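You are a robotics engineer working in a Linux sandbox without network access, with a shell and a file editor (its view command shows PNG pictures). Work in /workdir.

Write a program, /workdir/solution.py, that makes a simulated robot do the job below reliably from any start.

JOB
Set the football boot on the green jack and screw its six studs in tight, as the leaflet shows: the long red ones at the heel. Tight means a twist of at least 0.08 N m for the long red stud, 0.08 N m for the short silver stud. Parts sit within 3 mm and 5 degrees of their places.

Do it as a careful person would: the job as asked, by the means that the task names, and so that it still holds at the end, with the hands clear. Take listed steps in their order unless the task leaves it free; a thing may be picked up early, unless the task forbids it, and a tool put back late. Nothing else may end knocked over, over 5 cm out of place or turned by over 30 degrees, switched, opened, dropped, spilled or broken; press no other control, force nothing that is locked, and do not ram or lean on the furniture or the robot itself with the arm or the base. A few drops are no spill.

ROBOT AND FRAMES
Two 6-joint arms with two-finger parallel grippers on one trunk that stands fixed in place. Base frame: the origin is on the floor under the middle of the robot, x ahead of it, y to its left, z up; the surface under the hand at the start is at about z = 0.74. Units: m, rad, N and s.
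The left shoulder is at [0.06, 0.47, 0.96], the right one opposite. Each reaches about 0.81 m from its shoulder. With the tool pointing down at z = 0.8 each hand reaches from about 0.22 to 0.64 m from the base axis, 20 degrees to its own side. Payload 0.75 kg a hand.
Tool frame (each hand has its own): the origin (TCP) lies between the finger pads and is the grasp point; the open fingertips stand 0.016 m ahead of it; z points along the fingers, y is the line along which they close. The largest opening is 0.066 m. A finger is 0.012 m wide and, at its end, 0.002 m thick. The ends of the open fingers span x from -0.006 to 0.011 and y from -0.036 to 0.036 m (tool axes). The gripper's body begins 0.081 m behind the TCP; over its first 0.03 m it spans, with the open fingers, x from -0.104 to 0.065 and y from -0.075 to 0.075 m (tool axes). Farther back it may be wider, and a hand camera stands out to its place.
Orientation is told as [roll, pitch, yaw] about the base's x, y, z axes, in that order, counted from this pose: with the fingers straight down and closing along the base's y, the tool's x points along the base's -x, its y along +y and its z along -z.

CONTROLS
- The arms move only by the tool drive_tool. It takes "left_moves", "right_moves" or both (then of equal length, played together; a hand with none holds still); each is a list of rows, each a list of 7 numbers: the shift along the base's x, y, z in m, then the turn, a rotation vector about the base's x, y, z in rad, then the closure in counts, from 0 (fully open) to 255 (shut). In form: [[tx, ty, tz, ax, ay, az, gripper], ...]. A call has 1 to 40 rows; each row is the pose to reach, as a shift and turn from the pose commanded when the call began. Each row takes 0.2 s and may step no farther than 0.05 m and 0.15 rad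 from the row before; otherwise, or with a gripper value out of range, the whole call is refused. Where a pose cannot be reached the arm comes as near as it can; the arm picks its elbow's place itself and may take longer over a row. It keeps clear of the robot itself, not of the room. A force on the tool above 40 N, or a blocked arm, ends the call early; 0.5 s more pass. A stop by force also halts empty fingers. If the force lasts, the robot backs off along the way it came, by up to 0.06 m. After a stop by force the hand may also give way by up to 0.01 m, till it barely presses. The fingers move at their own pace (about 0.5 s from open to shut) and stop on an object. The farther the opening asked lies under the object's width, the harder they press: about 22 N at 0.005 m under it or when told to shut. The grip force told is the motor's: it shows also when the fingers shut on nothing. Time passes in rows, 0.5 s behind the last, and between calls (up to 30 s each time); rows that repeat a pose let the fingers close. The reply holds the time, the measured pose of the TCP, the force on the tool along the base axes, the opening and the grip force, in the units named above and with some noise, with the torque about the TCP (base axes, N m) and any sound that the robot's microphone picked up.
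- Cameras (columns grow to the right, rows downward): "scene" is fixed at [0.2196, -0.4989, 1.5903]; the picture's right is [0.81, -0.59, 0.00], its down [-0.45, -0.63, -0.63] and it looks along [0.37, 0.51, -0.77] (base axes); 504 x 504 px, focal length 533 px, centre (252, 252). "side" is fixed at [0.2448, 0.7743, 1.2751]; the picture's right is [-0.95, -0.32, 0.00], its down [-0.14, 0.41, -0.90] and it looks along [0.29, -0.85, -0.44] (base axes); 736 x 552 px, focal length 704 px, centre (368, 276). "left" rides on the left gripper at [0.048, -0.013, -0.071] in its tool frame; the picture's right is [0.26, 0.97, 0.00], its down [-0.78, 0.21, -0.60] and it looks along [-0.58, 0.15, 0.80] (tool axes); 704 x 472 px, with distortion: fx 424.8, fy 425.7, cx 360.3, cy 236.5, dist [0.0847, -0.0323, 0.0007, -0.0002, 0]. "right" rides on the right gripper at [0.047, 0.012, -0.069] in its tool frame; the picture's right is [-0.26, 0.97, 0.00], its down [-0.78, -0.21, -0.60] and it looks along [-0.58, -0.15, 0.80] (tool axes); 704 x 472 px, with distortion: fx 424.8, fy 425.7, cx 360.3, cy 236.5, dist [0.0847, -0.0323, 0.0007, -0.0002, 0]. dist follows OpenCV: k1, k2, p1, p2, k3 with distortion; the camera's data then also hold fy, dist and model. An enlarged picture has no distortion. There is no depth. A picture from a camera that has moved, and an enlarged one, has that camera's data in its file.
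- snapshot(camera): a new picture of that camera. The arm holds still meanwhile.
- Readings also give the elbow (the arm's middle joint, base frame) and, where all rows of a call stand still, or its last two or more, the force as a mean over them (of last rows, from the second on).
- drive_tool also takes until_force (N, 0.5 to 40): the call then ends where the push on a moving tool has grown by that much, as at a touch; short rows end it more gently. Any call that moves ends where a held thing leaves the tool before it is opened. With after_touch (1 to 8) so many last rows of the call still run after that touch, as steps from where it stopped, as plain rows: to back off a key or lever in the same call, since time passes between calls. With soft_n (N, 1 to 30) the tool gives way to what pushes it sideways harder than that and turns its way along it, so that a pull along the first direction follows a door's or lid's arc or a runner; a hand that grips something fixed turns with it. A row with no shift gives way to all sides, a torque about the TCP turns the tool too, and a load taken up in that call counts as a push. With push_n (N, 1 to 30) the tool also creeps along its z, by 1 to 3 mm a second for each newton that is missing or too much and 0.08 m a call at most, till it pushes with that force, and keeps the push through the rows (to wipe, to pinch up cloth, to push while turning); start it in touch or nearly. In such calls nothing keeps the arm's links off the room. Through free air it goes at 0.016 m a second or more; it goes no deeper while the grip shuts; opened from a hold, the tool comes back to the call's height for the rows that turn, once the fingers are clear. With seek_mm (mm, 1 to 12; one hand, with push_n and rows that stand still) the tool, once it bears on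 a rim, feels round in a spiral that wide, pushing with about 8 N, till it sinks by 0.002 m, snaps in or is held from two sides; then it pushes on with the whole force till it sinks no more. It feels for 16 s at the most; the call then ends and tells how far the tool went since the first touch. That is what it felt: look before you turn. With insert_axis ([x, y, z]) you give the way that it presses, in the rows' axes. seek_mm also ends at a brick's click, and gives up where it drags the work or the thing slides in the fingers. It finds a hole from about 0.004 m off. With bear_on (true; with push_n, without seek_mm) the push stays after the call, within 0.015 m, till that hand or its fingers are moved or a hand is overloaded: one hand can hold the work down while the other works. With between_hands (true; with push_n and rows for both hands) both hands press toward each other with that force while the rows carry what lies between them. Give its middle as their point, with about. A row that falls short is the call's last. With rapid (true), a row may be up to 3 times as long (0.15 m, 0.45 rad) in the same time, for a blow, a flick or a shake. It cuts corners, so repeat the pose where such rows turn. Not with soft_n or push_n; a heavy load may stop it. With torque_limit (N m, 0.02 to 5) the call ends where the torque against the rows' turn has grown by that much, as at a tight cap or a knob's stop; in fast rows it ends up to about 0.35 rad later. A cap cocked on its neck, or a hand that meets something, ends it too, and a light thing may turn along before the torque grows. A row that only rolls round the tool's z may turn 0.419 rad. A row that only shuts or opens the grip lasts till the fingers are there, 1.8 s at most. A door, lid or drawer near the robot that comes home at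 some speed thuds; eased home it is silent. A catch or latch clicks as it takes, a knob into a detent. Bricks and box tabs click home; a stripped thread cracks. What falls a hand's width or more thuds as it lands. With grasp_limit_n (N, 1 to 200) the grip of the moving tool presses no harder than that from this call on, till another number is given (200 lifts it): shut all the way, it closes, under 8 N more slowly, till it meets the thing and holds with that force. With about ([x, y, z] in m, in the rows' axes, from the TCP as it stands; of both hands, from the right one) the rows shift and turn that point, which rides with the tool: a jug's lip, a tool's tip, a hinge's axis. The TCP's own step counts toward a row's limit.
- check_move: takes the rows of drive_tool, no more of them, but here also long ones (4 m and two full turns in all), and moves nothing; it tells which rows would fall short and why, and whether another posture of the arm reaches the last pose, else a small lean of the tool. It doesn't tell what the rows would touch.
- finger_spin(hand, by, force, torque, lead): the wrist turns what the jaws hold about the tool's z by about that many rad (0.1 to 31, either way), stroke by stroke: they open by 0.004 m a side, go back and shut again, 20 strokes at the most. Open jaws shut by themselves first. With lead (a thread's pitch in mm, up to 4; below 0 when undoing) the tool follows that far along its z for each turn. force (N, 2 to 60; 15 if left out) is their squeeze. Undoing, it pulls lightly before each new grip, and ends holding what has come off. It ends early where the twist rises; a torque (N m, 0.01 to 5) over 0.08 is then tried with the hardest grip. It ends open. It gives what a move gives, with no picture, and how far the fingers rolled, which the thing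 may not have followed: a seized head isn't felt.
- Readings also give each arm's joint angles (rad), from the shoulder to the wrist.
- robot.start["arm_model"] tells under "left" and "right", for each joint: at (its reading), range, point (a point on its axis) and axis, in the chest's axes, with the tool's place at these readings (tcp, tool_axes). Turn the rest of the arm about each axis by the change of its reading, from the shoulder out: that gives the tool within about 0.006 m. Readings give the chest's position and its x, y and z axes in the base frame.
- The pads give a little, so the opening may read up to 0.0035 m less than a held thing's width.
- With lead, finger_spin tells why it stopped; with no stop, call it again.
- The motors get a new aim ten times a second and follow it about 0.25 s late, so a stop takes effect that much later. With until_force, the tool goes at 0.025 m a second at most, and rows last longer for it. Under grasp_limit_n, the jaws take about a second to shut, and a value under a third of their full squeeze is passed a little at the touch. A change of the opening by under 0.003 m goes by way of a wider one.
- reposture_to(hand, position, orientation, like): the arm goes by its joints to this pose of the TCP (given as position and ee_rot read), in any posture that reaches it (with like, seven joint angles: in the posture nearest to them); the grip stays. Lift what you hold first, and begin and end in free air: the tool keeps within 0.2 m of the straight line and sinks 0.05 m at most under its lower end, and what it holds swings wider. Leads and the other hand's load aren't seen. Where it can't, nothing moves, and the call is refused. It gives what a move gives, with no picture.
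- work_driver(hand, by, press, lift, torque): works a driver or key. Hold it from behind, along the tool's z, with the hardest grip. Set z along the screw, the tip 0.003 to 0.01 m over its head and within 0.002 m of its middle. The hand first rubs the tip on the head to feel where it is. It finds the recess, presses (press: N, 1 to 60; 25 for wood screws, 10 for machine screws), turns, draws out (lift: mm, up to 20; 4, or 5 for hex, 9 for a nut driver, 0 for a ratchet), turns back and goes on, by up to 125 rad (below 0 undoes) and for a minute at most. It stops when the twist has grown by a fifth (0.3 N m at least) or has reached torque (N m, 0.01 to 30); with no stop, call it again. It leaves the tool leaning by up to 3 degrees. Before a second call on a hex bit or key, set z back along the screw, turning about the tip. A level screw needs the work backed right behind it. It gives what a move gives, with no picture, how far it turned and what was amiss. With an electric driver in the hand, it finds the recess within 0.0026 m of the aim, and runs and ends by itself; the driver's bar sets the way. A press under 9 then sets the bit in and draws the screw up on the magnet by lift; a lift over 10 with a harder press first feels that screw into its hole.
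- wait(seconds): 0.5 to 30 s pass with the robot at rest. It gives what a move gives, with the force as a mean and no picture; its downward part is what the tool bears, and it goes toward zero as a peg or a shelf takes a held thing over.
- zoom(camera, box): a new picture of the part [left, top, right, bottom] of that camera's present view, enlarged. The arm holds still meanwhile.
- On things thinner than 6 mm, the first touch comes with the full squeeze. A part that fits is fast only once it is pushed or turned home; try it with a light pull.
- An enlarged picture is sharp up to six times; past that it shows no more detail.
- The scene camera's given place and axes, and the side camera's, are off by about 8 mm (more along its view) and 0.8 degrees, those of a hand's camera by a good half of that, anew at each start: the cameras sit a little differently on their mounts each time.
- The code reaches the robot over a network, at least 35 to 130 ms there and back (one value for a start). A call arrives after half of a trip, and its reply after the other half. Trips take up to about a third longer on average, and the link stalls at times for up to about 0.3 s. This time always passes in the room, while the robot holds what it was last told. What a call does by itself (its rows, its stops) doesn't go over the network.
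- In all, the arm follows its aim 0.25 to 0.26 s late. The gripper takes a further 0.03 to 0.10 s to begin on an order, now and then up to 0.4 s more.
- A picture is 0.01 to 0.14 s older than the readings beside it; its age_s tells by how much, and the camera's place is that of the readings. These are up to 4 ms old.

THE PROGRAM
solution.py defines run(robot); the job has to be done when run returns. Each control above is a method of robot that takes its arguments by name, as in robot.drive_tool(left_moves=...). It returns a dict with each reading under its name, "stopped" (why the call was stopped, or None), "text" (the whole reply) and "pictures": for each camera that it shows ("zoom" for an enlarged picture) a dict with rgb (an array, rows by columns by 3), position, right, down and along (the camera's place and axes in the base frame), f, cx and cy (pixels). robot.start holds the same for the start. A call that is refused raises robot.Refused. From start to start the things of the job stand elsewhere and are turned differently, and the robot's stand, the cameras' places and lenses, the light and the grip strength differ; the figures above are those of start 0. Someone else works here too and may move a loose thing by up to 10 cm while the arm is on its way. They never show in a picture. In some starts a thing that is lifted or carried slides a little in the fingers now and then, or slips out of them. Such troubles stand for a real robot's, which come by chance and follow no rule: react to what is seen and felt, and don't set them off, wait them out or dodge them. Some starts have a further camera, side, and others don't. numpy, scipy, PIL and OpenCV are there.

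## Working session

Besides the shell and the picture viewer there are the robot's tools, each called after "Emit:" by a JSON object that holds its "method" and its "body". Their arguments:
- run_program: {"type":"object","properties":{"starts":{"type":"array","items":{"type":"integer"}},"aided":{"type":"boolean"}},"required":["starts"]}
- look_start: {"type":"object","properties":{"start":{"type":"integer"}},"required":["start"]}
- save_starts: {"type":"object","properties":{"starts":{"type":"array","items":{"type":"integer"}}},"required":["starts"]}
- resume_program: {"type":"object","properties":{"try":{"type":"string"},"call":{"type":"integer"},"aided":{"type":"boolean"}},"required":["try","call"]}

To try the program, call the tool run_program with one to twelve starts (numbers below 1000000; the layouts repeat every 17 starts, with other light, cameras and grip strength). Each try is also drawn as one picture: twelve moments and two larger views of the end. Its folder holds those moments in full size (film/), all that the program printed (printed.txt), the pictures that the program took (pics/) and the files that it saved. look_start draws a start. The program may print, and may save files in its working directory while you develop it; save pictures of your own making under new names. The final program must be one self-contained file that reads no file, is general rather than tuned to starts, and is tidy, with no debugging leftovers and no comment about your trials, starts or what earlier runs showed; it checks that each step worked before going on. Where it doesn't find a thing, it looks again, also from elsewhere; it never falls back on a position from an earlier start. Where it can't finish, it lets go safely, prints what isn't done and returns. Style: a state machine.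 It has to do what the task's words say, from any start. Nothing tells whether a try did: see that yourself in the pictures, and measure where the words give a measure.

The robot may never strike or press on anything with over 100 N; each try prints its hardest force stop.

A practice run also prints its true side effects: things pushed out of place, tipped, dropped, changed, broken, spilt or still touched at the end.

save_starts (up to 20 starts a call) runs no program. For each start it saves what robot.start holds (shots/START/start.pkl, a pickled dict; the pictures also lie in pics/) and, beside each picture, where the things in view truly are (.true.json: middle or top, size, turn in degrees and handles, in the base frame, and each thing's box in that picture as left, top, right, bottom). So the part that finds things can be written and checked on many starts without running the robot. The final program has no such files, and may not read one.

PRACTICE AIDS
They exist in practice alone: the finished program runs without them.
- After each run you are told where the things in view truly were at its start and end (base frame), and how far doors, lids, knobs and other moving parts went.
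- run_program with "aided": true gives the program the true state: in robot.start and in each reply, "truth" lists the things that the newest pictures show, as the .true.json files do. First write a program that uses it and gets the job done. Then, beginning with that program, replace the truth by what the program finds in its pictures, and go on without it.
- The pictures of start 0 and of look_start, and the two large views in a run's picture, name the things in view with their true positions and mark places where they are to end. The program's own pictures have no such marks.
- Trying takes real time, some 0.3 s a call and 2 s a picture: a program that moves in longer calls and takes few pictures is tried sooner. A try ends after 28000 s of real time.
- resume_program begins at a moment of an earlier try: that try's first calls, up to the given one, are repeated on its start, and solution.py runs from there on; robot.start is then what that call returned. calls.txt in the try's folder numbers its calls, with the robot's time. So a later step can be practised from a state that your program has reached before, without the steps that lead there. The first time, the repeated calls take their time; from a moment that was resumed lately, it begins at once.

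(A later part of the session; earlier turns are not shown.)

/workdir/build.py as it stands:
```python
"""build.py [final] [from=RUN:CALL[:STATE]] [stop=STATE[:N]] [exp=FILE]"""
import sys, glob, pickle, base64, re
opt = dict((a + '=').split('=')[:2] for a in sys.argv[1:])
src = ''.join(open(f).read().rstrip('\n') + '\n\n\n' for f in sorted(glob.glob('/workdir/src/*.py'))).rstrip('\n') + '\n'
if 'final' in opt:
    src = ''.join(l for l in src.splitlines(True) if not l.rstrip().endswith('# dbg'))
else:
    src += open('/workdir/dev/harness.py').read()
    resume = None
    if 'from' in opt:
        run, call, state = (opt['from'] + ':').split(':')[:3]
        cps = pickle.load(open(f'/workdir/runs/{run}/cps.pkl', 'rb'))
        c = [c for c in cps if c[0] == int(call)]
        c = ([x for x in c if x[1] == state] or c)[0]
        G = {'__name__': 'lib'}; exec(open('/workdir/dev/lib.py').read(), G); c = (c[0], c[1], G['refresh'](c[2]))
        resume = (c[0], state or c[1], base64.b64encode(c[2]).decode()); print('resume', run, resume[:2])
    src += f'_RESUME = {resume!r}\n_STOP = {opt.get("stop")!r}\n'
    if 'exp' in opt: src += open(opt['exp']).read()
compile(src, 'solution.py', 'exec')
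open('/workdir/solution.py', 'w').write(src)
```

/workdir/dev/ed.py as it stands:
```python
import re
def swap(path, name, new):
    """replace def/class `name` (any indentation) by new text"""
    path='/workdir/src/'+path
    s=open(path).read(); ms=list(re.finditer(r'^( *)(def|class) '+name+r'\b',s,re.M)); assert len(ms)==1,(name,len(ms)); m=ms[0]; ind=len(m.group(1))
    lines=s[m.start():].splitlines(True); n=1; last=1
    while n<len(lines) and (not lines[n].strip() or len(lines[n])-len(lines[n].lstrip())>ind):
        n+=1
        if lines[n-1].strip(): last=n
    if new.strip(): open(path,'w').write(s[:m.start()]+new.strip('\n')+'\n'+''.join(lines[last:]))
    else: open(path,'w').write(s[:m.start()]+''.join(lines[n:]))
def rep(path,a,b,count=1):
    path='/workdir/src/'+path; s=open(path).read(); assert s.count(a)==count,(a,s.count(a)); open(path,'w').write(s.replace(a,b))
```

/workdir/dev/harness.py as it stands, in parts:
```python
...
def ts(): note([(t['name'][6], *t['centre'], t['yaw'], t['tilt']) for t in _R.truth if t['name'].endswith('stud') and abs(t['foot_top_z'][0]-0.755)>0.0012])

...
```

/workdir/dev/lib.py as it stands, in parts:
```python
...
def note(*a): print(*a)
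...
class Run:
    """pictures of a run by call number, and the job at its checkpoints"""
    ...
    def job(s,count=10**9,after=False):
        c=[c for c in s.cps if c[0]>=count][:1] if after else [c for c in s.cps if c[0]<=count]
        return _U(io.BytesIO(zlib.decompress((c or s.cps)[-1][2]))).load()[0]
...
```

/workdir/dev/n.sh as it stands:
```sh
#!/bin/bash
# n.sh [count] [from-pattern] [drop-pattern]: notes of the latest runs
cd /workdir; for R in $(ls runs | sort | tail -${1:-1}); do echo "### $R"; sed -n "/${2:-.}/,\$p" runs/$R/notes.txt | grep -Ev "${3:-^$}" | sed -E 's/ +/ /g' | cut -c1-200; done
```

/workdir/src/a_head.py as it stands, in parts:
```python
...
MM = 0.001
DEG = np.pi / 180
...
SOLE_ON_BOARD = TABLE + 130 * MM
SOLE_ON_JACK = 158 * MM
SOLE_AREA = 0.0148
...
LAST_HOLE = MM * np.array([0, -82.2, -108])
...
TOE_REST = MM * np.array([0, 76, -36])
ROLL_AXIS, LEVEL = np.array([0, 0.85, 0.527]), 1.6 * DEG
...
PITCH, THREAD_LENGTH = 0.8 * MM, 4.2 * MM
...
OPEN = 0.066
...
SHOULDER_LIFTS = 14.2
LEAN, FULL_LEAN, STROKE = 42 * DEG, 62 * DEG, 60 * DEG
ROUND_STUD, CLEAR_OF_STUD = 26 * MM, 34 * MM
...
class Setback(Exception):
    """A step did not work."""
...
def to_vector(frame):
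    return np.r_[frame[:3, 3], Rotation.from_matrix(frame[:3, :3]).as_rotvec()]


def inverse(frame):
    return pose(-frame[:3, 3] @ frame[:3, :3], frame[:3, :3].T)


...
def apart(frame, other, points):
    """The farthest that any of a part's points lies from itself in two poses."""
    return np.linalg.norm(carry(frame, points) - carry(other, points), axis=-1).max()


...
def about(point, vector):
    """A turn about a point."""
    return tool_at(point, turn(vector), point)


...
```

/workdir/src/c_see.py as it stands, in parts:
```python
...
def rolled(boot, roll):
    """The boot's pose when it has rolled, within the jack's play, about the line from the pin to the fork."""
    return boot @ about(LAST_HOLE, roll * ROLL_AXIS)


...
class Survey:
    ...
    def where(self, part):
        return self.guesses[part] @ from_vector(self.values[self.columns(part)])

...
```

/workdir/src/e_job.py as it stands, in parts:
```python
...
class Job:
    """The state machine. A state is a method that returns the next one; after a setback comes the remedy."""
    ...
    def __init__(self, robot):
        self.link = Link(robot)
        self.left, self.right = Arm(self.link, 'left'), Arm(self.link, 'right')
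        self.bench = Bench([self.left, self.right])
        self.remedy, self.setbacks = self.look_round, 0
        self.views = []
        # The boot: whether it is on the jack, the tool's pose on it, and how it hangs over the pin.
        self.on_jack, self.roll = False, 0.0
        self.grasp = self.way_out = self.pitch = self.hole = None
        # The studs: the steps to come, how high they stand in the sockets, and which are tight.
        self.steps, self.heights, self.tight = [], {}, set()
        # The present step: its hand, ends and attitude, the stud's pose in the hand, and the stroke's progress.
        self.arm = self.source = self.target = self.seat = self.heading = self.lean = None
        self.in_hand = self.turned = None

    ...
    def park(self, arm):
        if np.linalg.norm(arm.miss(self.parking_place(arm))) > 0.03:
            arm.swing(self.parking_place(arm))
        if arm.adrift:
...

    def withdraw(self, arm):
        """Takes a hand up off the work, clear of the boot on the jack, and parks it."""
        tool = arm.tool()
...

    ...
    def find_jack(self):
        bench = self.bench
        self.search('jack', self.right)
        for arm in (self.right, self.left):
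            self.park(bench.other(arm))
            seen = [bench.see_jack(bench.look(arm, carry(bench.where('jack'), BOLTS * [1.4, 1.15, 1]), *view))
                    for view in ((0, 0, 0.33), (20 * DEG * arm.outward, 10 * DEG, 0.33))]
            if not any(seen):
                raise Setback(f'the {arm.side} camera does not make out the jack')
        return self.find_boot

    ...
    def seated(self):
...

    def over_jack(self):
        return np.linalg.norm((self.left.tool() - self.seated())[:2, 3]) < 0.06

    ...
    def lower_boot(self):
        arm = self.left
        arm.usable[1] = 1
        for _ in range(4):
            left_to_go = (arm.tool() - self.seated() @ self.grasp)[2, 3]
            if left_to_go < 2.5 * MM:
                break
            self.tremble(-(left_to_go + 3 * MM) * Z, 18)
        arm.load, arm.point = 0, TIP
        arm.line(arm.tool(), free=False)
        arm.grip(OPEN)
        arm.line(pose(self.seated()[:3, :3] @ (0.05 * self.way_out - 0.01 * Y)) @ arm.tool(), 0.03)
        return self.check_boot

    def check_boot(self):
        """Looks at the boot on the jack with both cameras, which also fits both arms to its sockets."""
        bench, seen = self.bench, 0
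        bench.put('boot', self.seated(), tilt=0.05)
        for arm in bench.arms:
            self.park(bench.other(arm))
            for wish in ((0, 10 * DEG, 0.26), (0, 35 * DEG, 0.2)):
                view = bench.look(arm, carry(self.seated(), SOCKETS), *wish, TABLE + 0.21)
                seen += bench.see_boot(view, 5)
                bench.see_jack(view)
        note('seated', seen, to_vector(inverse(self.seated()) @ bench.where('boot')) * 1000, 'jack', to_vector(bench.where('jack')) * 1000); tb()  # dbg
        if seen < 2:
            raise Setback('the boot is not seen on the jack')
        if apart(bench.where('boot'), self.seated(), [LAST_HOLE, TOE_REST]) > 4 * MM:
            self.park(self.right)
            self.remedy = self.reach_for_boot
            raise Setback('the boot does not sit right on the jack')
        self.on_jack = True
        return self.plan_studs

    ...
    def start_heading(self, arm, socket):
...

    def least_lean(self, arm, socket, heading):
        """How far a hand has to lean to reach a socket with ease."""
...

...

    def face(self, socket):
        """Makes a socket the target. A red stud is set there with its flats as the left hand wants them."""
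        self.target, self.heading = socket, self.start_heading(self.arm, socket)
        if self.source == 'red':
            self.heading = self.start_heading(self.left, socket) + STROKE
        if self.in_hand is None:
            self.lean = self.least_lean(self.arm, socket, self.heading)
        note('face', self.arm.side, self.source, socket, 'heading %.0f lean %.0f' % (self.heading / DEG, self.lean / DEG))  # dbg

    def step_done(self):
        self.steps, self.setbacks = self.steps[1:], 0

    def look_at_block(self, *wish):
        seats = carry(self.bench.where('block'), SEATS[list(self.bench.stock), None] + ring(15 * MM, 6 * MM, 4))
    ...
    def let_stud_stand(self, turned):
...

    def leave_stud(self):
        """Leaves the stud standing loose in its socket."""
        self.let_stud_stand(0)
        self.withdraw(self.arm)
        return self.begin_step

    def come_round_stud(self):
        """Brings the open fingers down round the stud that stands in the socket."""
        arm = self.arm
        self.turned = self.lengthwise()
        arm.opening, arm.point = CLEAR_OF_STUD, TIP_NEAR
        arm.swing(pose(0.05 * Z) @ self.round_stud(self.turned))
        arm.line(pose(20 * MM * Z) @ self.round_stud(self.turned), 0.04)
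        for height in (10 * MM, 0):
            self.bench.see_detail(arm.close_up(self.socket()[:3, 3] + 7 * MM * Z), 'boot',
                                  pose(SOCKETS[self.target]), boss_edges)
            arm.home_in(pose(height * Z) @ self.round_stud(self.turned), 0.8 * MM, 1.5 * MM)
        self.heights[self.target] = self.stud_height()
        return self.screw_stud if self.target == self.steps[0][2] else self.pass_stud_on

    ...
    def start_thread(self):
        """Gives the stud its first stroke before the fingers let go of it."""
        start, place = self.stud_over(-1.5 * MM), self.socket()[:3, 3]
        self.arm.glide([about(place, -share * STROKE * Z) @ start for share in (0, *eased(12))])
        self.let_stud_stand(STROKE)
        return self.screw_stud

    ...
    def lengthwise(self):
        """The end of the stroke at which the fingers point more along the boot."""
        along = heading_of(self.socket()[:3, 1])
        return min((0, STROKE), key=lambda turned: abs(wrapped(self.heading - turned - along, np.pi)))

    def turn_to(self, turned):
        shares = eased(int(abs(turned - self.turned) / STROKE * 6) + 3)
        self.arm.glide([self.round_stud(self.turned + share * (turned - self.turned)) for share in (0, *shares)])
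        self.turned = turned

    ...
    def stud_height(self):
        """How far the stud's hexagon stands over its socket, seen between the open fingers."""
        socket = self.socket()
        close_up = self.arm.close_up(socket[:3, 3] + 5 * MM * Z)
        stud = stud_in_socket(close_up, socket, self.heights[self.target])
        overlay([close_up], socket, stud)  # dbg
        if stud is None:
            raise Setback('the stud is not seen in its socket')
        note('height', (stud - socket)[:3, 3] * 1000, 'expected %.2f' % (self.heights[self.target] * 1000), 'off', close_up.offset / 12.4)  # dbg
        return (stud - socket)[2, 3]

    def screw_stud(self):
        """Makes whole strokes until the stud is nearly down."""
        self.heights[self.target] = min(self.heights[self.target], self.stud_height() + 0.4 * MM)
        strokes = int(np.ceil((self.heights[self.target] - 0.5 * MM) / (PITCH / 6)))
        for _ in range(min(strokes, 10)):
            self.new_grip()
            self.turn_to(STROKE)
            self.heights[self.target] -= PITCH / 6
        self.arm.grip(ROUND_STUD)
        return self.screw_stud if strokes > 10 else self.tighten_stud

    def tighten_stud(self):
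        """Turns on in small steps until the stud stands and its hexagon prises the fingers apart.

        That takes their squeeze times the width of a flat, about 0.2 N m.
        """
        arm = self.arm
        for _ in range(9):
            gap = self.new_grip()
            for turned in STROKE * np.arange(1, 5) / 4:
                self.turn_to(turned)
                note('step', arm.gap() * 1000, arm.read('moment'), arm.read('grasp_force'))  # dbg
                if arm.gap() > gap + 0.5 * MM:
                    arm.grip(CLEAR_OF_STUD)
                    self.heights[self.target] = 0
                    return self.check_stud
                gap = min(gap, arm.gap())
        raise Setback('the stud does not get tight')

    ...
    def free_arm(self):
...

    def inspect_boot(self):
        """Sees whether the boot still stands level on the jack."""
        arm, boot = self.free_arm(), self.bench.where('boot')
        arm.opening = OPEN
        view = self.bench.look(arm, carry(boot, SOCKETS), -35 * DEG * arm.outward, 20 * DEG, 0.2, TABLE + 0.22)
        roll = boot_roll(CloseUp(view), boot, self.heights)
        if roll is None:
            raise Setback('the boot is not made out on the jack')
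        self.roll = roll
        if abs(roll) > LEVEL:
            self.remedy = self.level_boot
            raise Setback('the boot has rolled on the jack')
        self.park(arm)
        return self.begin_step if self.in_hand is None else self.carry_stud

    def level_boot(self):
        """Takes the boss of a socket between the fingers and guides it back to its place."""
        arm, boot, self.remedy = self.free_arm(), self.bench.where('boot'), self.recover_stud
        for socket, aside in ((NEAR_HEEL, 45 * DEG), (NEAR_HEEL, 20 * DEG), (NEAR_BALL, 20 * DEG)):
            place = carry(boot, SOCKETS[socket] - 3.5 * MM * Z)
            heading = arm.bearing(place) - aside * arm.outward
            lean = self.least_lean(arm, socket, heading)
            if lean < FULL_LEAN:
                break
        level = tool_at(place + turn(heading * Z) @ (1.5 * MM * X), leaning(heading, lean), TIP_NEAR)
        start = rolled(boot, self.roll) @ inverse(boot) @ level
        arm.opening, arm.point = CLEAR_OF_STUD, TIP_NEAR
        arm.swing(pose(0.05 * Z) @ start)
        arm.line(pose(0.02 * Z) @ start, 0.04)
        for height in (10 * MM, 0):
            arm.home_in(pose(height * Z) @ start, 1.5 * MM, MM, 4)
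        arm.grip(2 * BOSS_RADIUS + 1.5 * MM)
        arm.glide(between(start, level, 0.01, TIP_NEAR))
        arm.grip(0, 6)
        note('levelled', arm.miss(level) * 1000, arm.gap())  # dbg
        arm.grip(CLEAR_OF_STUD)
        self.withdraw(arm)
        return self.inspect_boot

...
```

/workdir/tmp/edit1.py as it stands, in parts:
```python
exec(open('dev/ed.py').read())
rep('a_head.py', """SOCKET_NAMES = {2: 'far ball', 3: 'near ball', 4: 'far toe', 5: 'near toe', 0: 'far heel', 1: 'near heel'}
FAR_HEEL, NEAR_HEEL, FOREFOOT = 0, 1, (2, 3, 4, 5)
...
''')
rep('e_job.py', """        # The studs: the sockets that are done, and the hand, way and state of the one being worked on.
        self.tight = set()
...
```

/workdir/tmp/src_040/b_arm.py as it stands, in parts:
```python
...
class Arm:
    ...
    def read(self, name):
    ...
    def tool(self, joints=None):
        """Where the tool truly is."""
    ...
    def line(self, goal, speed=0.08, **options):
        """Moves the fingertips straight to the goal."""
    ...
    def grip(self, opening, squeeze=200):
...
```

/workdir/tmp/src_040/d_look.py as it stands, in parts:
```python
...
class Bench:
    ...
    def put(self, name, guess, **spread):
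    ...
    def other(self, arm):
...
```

View /workdir/tmp/a.png

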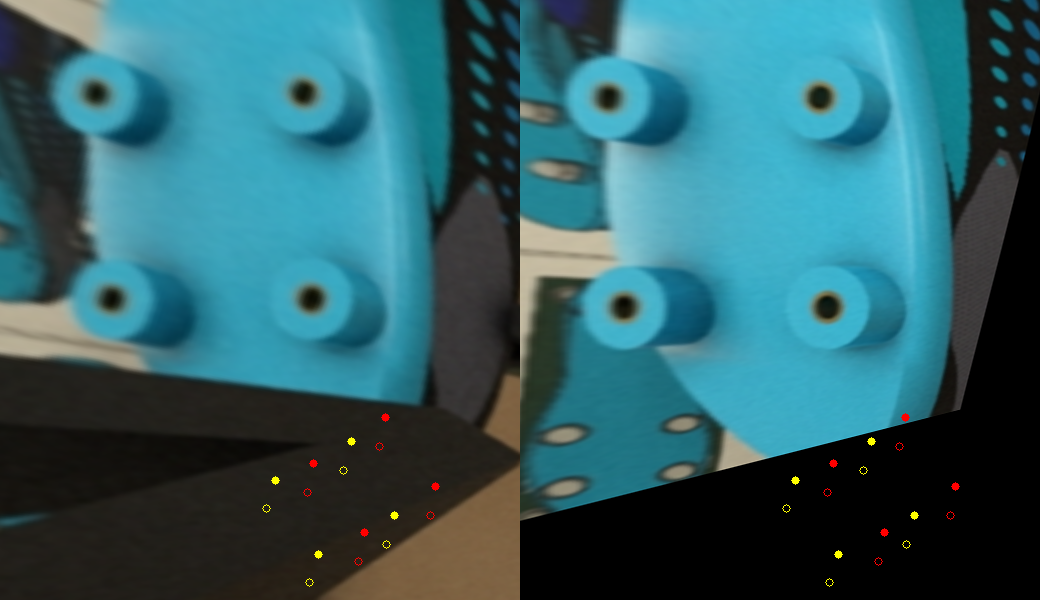

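```bash
cd /workdir && cat > tmp/edit2.py <<'E'
exec(open('dev/ed.py').read())
rep('a_head.py', "LEAN, FULL_LEAN, STROKE = 42 * DEG, 62 * DEG, 60 * DEG", "LEAN, FULL_LEAN = 42 * DEG, 62 * DEG\nSTROKE, SHORT_STROKE = 60 * DEG, 40 * DEG")
rep('e_job.py', "self.heading = self.lean = None\n        self.in_hand = self.turned = None", "self.heading = self.lean = None\n        self.in_hand = self.stroke = self.turned = None")
swap('e_job.py', 'face', '''
    def face(self, socket):
        """Makes a socket the target. A red stud is set there with its flats as the left hand wants them."""
        arm = self.arm
        self.target, self.heading, self.stroke = socket, self.start_heading(arm, socket), STROKE
        if self.source == 'red':
            self.heading = self.start_heading(self.left, socket) + STROKE
        elif arm is self.right and self.least_lean(arm, socket, self.heading) > 55 * DEG:
            self.heading, self.stroke = self.heading - (STROKE - SHORT_STROKE) / 2, SHORT_STROKE
        if self.in_hand is None:
            self.lean = self.least_lean(arm, socket, self.heading)
        note('face', arm.side, self.source, socket, 'heading %.0f lean %.0f stroke %.0f' % (self.heading / DEG, self.lean / DEG, self.stroke / DEG))  # dbg
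''')
rep('e_job.py', "about(place, -share * STROKE * Z)", "about(place, -share * self.stroke * Z)")
rep('e_job.py', "self.let_stud_stand(STROKE)", "self.let_stud_stand(self.stroke)")
rep('e_job.py', "min((0, STROKE), key", "min((0, self.stroke), key")
rep('e_job.py', "abs(turned - self.turned) / STROKE * 6", "abs(turned - self.turned) / self.stroke * 6")
rep('e_job.py', "for turned in STROKE * np.arange(1, 5) / 4", "for turned in self.stroke * np.arange(1, 5) / 4")
swap('e_job.py', 'screw_stud', '''
    def screw_stud(self):
        """Makes whole strokes until the stud is nearly down."""
        before, height = self.heights[self.target], self.stud_height()
        if height > before + MM:
            self.heights[self.target] = height
            raise Setback('the stud does not go down')
        lead = PITCH * self.stroke / (2 * np.pi)
        strokes = int(np.ceil((height - 0.5 * MM) / (PITCH / 6)))
        for done in range(min(strokes, 10)):
            self.new_grip()
            self.turn_to(self.stroke)
            self.heights[self.target] = height - (done + 1) * lead
        self.arm.grip(ROUND_STUD)
        return self.screw_stud if strokes > 3 else self.tighten_stud
''')
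rep('e_job.py', "for _ in range(9):\n            gap = self.new_grip()", "for _ in range(12):\n            gap = self.new_grip()")
rep('e_job.py', """        arm.line(arm.tool(), free=False)
        arm.grip(OPEN)
""", """        boot = arm.tool() @ inverse(self.grasp)
        arm.line(rolled(boot, -self.roll_of(boot)) @ self.grasp, 0.02, free=False)
        arm.grip(OPEN)
""")
rep('e_job.py', '''    def over_jack(self):''', '''    def roll_of(self, boot):
        return to_vector(inverse(self.seated()) @ boot)[3:] @ ROLL_AXIS

    def over_jack(self):''')
rep('e_job.py', """        if apart(bench.where('boot'), self.seated(), [LAST_HOLE, TOE_REST]) > 4 * MM:
            self.park(self.right)
            self.remedy = self.reach_for_boot
            raise Setback('the boot does not sit right on the jack')
""", """        self.roll = self.roll_of(bench.where('boot'))
        level = rolled(bench.where('boot'), -self.roll)
        if apart(level, self.seated(), [LAST_HOLE, TOE_REST]) > 3 * MM:
            self.park(self.right)
            self.remedy = self.reach_for_boot
            raise Setback('the boot does not sit right on the jack')
        if abs(self.roll) > LEVEL / 2:
            self.park(self.right)
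            bench.put('boot', level)
            self.remedy = self.level_boot
            raise Setback('the boot leans on the jack')
""")
rep('e_job.py', "arm, boot, self.remedy = self.free_arm(), self.bench.where('boot'), self.recover_stud\n", "arm, boot = self.free_arm(), self.bench.where('boot')\n        self.remedy = self.recover_stud if self.on_jack else self.recover_boot\n")
rep('e_job.py', """        arm.grip(CLEAR_OF_STUD)
        self.withdraw(arm)
        return self.inspect_boot

    def recover_stud""", """        arm.grip(CLEAR_OF_STUD)
        self.withdraw(arm)
        return self.inspect_boot if self.on_jack else self.check_boot

    def recover_stud""")
rep('e_job.py', "(self.left.tool() - self.seated())[:2, 3]) < 0.06", "(self.left.tool() - self.seated())[:2, 3]) < 0.12")
rep('e_job.py', """            self.park(bench.other(arm))
            for wish in""", """            self.park(bench.other(arm))
            arm.opening = OPEN
            for wish in""")
rep('a_head.py', "SOLE_ON_JACK = 158 * MM", "SOLE_ON_JACK = 158.8 * MM")
E
python tmp/edit2.py; cat > tmp/chk.py <<'E'
exec(open('dev/lib.py').read())
for n in sorted(os.listdir('runs')):
    if n[:3] in('040','044'):
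        R=Run(n); c=[c[0] for c in R.cps if c[1] in('choose_stud','plan_studs')][0]; j=R.job(c); b=j.bench.where('boot'); r=j.roll_of(b)
        print(n[4:],'%.1f %.1f'%(r/DEG,apart(rolled(b,-r),j.seated(),[LAST_HOLE,TOE_REST])*1000),end=' | ')
E
python tmp/chk.py; cat > tmp/p_peek.py <<'E'

def patch(job):
    old = Job.new_grip
    def new_grip(self):
        g = old(self); ts(); return g
    Job.new_grip = new_grip
E
python build.py from=044_start5:69:plan_studs stop=inspect_boot exp=tmp/p_peek.py
```

```text
start11 0.3 0.4 | start14 0.1 0.4 | start18 0.2 0.8 | start2 0.2 0.3 | start21 0.1 0.4 | start7 0.2 0.4 | start22 0.3 1.0 | start35 0.1 0.8 | start37 3.8 1.4 | start40 5.6 1.5 | start42 0.2 0.5 | start43 6.0 1.4 | start44 -0.0 1.3 | start46 0.2 0.4 | start47 0.1 0.5 | start5 0.3 0.2 | resume 044_start5 (69, 'plan_studs')
```

Emit:
{"method": "resume_program", "body": {"try": "044_start5", "call": 69, "aided": true}}

```text
start 5: the program ran to its end; ended at 663 s after 252 calls; force stops 0; side effects: none; picture: runs/045_start5/film.png
truly, at the start (base frame, m): football boot middle [0.602, 0.336, 0.816], turned -164.0 degrees; long red stud middle [0.455, -0.283, 0.767], turned -124.0 degrees; long red stud middle [0.552, -0.228, 0.767], turned -124.0 degrees; short silver stud middle [0.511, -0.2, 0.764], turned -124.0 degrees; short silver stud middle [0.483, -0.242, 0.764], turned -124.0 degrees; short silver stud middle [0.525, -0.269, 0.764], turned -124.0 degrees; short silver stud middle [0.497, -0.311, 0.764], turned -124.0 degrees; stud block middle [0.504, -0.255, 0.75], turned -124.0 degrees
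truly, at the end (base frame, m): football boot middle [0.61, 0.031, 0.844], turned 179.0 degrees; long red stud middle [0.455, -0.283, 0.767], turned -124.0 degrees; long red stud middle [0.552, -0.228, 0.767], turned -124.0 degrees; short silver stud middle [0.511, -0.2, 0.764], turned -124.0 degrees; short silver stud middle [0.483, -0.242, 0.764], turned -124.0 degrees; short silver stud middle [0.525, -0.269, 0.764], turned -124.0 degrees; short silver stud middle [0.637, 0.003, 0.901], turned 117.0 degrees; stud block middle [0.504, -0.255, 0.75], turned -124.0 degrees; carrying board middle [0.604, 0.336, 0.787], turned -164.0 degrees
tighten_stud: the stud does not get tight
```

```bash
cd /workdir && dev/n.sh 1 . "socket 0|stud \[0" | awk '/\[\(.s.,/{printf " %s %s\n", $(NF-2), $(NF-1); next}/ grip /{printf "%s", $0; next}{print}' | head -120
```

```text
### 045_start5
69 128s ===== plan_studs
69 128s ===== begin_step
69 128s face right silver 2 heading 59 lean 62 stroke 40
69 128s ===== find_block
75 139s spot block 6 [ 0.51 -0.25 0.76 -0. -0. -2.15]
77 142s sight block right 12 surprise 0.7 misfit 0.39 [0.18 0.31 0.86 0.08 0.29 0.59]
79 146s sight block right 12 surprise 1.2 misfit 0.45 [ 0.76 -0.03 0.15 -0.33 0.44 3.24]
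79 146s ===== reach_for_stud
79 146s grasp [1.94 5. 1.51]
82 153s detail block right score 0.35 surprise 1.3 [-0.56 -0.8 ]
83 156s arrived [-0.31 -0.03 -0.43] allowance [-0.25 -0.03 -0.34]
84 156s detail block right score 0.36 surprise 0.5 [-0.16 -0.16]
85 159s arrived [-0.12 0.59 0.51] allowance [-0.34 0.45 0.06]
86 161s face right silver 2 heading 59 lean 62 stroke 40
88 167s ===== carry_stud
93 183s arrived [-0.16 -0.15 -0.25] allowance [-0.47 0.33 -0.14]
93 183s ===== set_stud
95 183s tip [0.29 0.15 7.71] tilt [ 0.15 -0.31] in hand [ 5.62 -0.12 3.55]
96 187s arrived [-0.11 0.25 0.03] allowance [-0.56 0.52 -0.12]
99 190s tip [ 0.03 -0.17 -0.97] tilt [0.68 0.43] in hand [5.48 0.17 3.45]
101 197s ===== start_thread
103 202s ===== screw_stud
104 202s height [ 0.02 -0.09 4.17] expected 4.11 off [ 0.32 -0.73]
106 207s grip 4.11 [0.72 0.11 0.35] gap 16.4 0.906, 169.0,
110 216s grip 4.08 [0.02 0.36 0.92] gap 16.6 0.906, 111.0,
114 224s grip 3.99 [-0.26 -0.27 -0.12] gap 16.6 0.905, 67.0,
118 234s grip 3.90 [ 0.25 -0.26 -0.59] gap 14.8 0.906, 29.0,
122 242s grip 3.81 [-0.68 0.33 0.44] gap 16.4 0.905, -11.0,
126 252s grip 3.72 [-0.02 -0.27 0.2 ] gap 16.4 0.905, -70.0,
130 260s grip 3.63 [0.1 0.22 0.22] gap 16.4 0.905, -131.0,
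134 269s grip 3.55 [0.54 0.01 0.48] gap 16.4 0.905, 171.0,
138 278s grip 3.46 [ 0.63 0.62 -0.48] gap 16.4 0.905, 110.0,
142 287s grip 3.37 [-0.14 -0.81 -0.67] gap 16.6 0.905, 53.0,
144 292s ===== screw_stud
145 292s height [-0.04 0.15 2.99] expected 3.28 off [-0.48 -0.16]
147 296s grip 3.28 [ 0.31 -0.7 0.12] gap 16.6 0.905, 9.0,
151 306s grip 2.90 [0.12 0.11 1.11] gap 16.4 0.905, -12.0,
155 315s grip 2.81 [ 0.52 1.04 -0.72] gap 14.8 0.905, -87.0,
159 324s grip 2.72 [0.15 0.23 0.52] gap 16.6 0.904, -127.0,
163 333s grip 2.64 [ 0.18 -0.28 0.47] gap 16.4 0.904, -170.0,
167 342s grip 2.55 [-0.19 -0.21 -0.2 ] gap 16.6 0.904, 168.0,
171 351s grip 2.46 [ 0.67 -0.01 -0.88] gap 14.8 0.904, 91.0,
175 360s grip 2.37 [0.12 0.73 0.35] gap 16.4 0.904, 50.0,
179 369s grip 2.28 [ 0.36 -0.02 1. ] gap 16.6 0.904, -9.0,
183 378s grip 2.19 [ 0.44 -0.78 -0.6 ] gap 16.6 0.904, -69.0,
185 383s ===== screw_stud
186 383s height [-0.03 0.13 1.89] expected 2.10 off [ 0.24 -0.56]
188 387s grip 2.10 [-0.63 0.24 -0.01] gap 16.4 0.904, -129.0,
192 397s grip 1.80 [-0.79 0.91 0.15] gap 16.6 0.903, 171.0,
196 405s grip 1.71 [ 0.57 -0.7 0.01] gap 16.9 0.903, 116.0,
200 414s grip 1.62 [ 0.05 0.65 -0.15] gap 14.8 0.903, 90.0,
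204 423s grip 1.54 [ 0. -0.17 0.02] gap 16.4 0.903, 49.0,
208 432s grip 1.45 [-0.14 -0.65 -0.3 ] gap 16.4 0.903, -10.0,
212 442s grip 1.36 [-0.8 0.46 0.47] gap 16.4 0.902, -70.0,
216 451s grip 1.27 [ 0.15 0.13 -0.61] gap 16.4 0.903, -129.0,
220 460s grip 1.18 [ 1.15 -0.96 -0.84] gap 16.6 0.903, 171.0,
224 469s grip 1.09 [-0.3 -0.18 -0.32] gap 16.4 0.902, 110.0,
226 474s ===== screw_stud
227 474s height [-0.04 0.15 0.72] expected 1.00 off [ 0.4 -0.65]
229 479s grip 1.00 [ 0.1 -0.25 0.07] gap 16.6 0.902, 51.0,
233 488s grip 0.63 [ 0.13 -0.07 0.34] gap 16.4 0.902, -10.0,
235 493s ===== tighten_stud
237 497s grip 0.54 [0.78 1.11 0.14] gap 14.6 0.902, -86.0,
238 499s step 14.8 [0. 0.24 0.13] 32.8
239 501s step 14.8 [ 0.13 0.11 -0.05] 33.1
240 503s step 14.8 [0.2 0.03 0.08] 33.3
241 505s step 14.8 [0.13 0.06 0.19] 33.1
244 511s grip 0.54 [ 0.32 -0.51 0.01] gap 16.6 0.902, -127.0,
245 513s step 16.6 [0.05 0.15 0.15] 32.7
246 514s step 16.9 [0.01 0.14 0.01] 33.3
247 516s step 16.9 [0.22 0.02 0.1 ] 33.5
248 518s step 16.6 [0.16 0.01 0.17] 32.8
251 524s grip 0.54 [0.02 0.55 0.04] gap 14.8 0.902, -151.0,
252 526s step 14.8 [0.03 0.17 0.14] 32.6
253 528s step 14.8 [ 0.06 0.08 -0.02] 32.8
254 530s step 14.8 [0.21 0.08 0.11] 32.9
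255 532s step 14.8 [0.24 0.1 0.14] 32.8
258 538s grip 0.54 [-0.19 -0.34 0.2 ] gap 16.4 0.902, 170.0,
259 540s step 16.4 [0.04 0.22 0.14] 33.4
260 542s step 16.4 [ 0.25 -0.14 0. ] 32.5
261 544s step 16.4 [ 0.22 -0.04 0.13] 33.1
262 546s step 16.4 [0.19 0.05 0.22] 33.2
265 551s grip 0.54 [-0.24 0.37 0.56] gap 16.9 0.901, 127.0,
266 553s step 15.6 [-0.09 0.11 0.03] 33.1
267 555s step 14.8 [0.04 0.18 0.01] 33.0
268 557s step 14.8 [0.18 0.03 0.24] 33.6
269 558s step 15.1 [0.08 0.06 0.43] 32.9
272 565s grip 0.54 [ 0.33 -0.98 -0.08] gap 16.9 0.901, 118.0,
273 566s step 16.6 [-0.05 0.2 0.14] 32.8
274 568s step 15.6 [ 0. 0.15 -0.14] 33.6
275 570s step 14.8 [ 0.21 -0.07 0.15] 33.0
276 572s step 15.1 [0.09 0. 0.38] 32.8
279 578s grip 0.54 [-0.64 0.19 -0.44] gap 16.9 0.901, 117.0,
280 580s step 15.9 [ 0.06 0.1 -0.01] 32.5
281 582s step 15.1 [ 0.01 0.29 -0.09] 33.3
282 584s step 14.8 [0.27 0.02 0.1 ] 32.9
283 585s step 15.1 [0.13 0.04 0.22] 32.9
286 592s grip 0.54 [-0.14 0.24 0.57] gap 16.9 0.902, 119.0,
287 593s step 16.6 [0.03 0.16 0.09] 33.1
288 595s step 15.3 [ 0.27 -0.05 -0.2 ] 33.2
289 597s step 14.8 [ 0.25 -0.01 0.18] 33.1
290 599s step 15.1 [0.03 0.01 0.41] 33.3
293 605s grip 0.54 [ 0.39 -0.4 -0.11] gap 16.9 0.901, 118.0,
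294 607s step 15.9 [0.01 0.22 0.06] 33.0
295 609s step 15.1 [ 0.22 0.02 -0.09] 33.0
296 611s step 14.8 [ 0.27 -0.02 0.13] 33.2
297 612s step 14.8 [0.12 0.01 0.26] 32.5
300 619s grip 0.54 [ 0.79 0.21 -0.69] gap 16.9 0.902, 119.0,
301 620s step 15.9 [0.01 0.22 0.04] 33.3
302 622s step 14.8 [ 0.04 0.15 -0.15] 32.6
303 624s step 14.8 [0.23 0.03 0.1 ] 32.8
304 626s step 15.1 [0.07 0.06 0.32] 33.3
307 632s grip 0.54 [ 0.6 -0.76 -0.48] gap 16.9 0.902, 119.0,
308 634s step 16.6 [0.03 0.16 0.14] 33.0
309 636s step 15.6 [-0.04 0.21 -0.1 ] 32.6
310 638s step 14.8 [ 0.19 -0.01 0.21] 33.3
311 639s step 15.1 [ 0.1 -0.09 0.37] 33.3
314 646s grip 0.54 [-1.05 -0.2 0.16] gap 16.9 0.901, 117.0,
315 647s step 16.6 [-0.01 0.13 0.12] 32.7
```

```bash
cd /workdir && cat > tmp/edit3.py <<'E'
exec(open('dev/ed.py').read())
rep('a_head.py', "60 * DEG, 40 * DEG", "60 * DEG, 46 * DEG")
swap('e_job.py', 'screw_stud', '''
    def screw_stud(self):
        """Makes whole strokes until the stud is nearly down. What a short one lacks, the next grip makes up."""
        height = self.heights[self.target]
        strokes = min(int(np.ceil((height - 0.5 * MM) / (PITCH / 6))), 10)
        if strokes < 3:
            return self.tighten_stud
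        for _ in range(strokes):
            self.new_grip()
            self.turn_to(self.stroke)
            self.heights[self.target] -= PITCH / 6
        self.arm.grip(ROUND_STUD)
        if self.stud_height() > height - 0.3 * strokes * PITCH / 6:
            raise Setback('the stud does not go down')
        return self.screw_stud
''')
rep('e_job.py', "        return (stud - socket)[2, 3]\n", "        self.heights[self.target] = (stud - socket)[2, 3]\n        return self.heights[self.target]\n")
rep('e_job.py', "        self.heights[self.target] = self.stud_height()\n", "        self.stud_height()\n")
rep('e_job.py', "        self.let_stud_stand(self.stroke)\n", "        self.let_stud_stand(self.stroke)\n        self.stud_height()\n")
rep('e_job.py', "        self.let_stud_stand(0)\n", "        self.let_stud_stand(0)\n")
E
python tmp/edit3.py
python build.py
```

```text
(no output)
```

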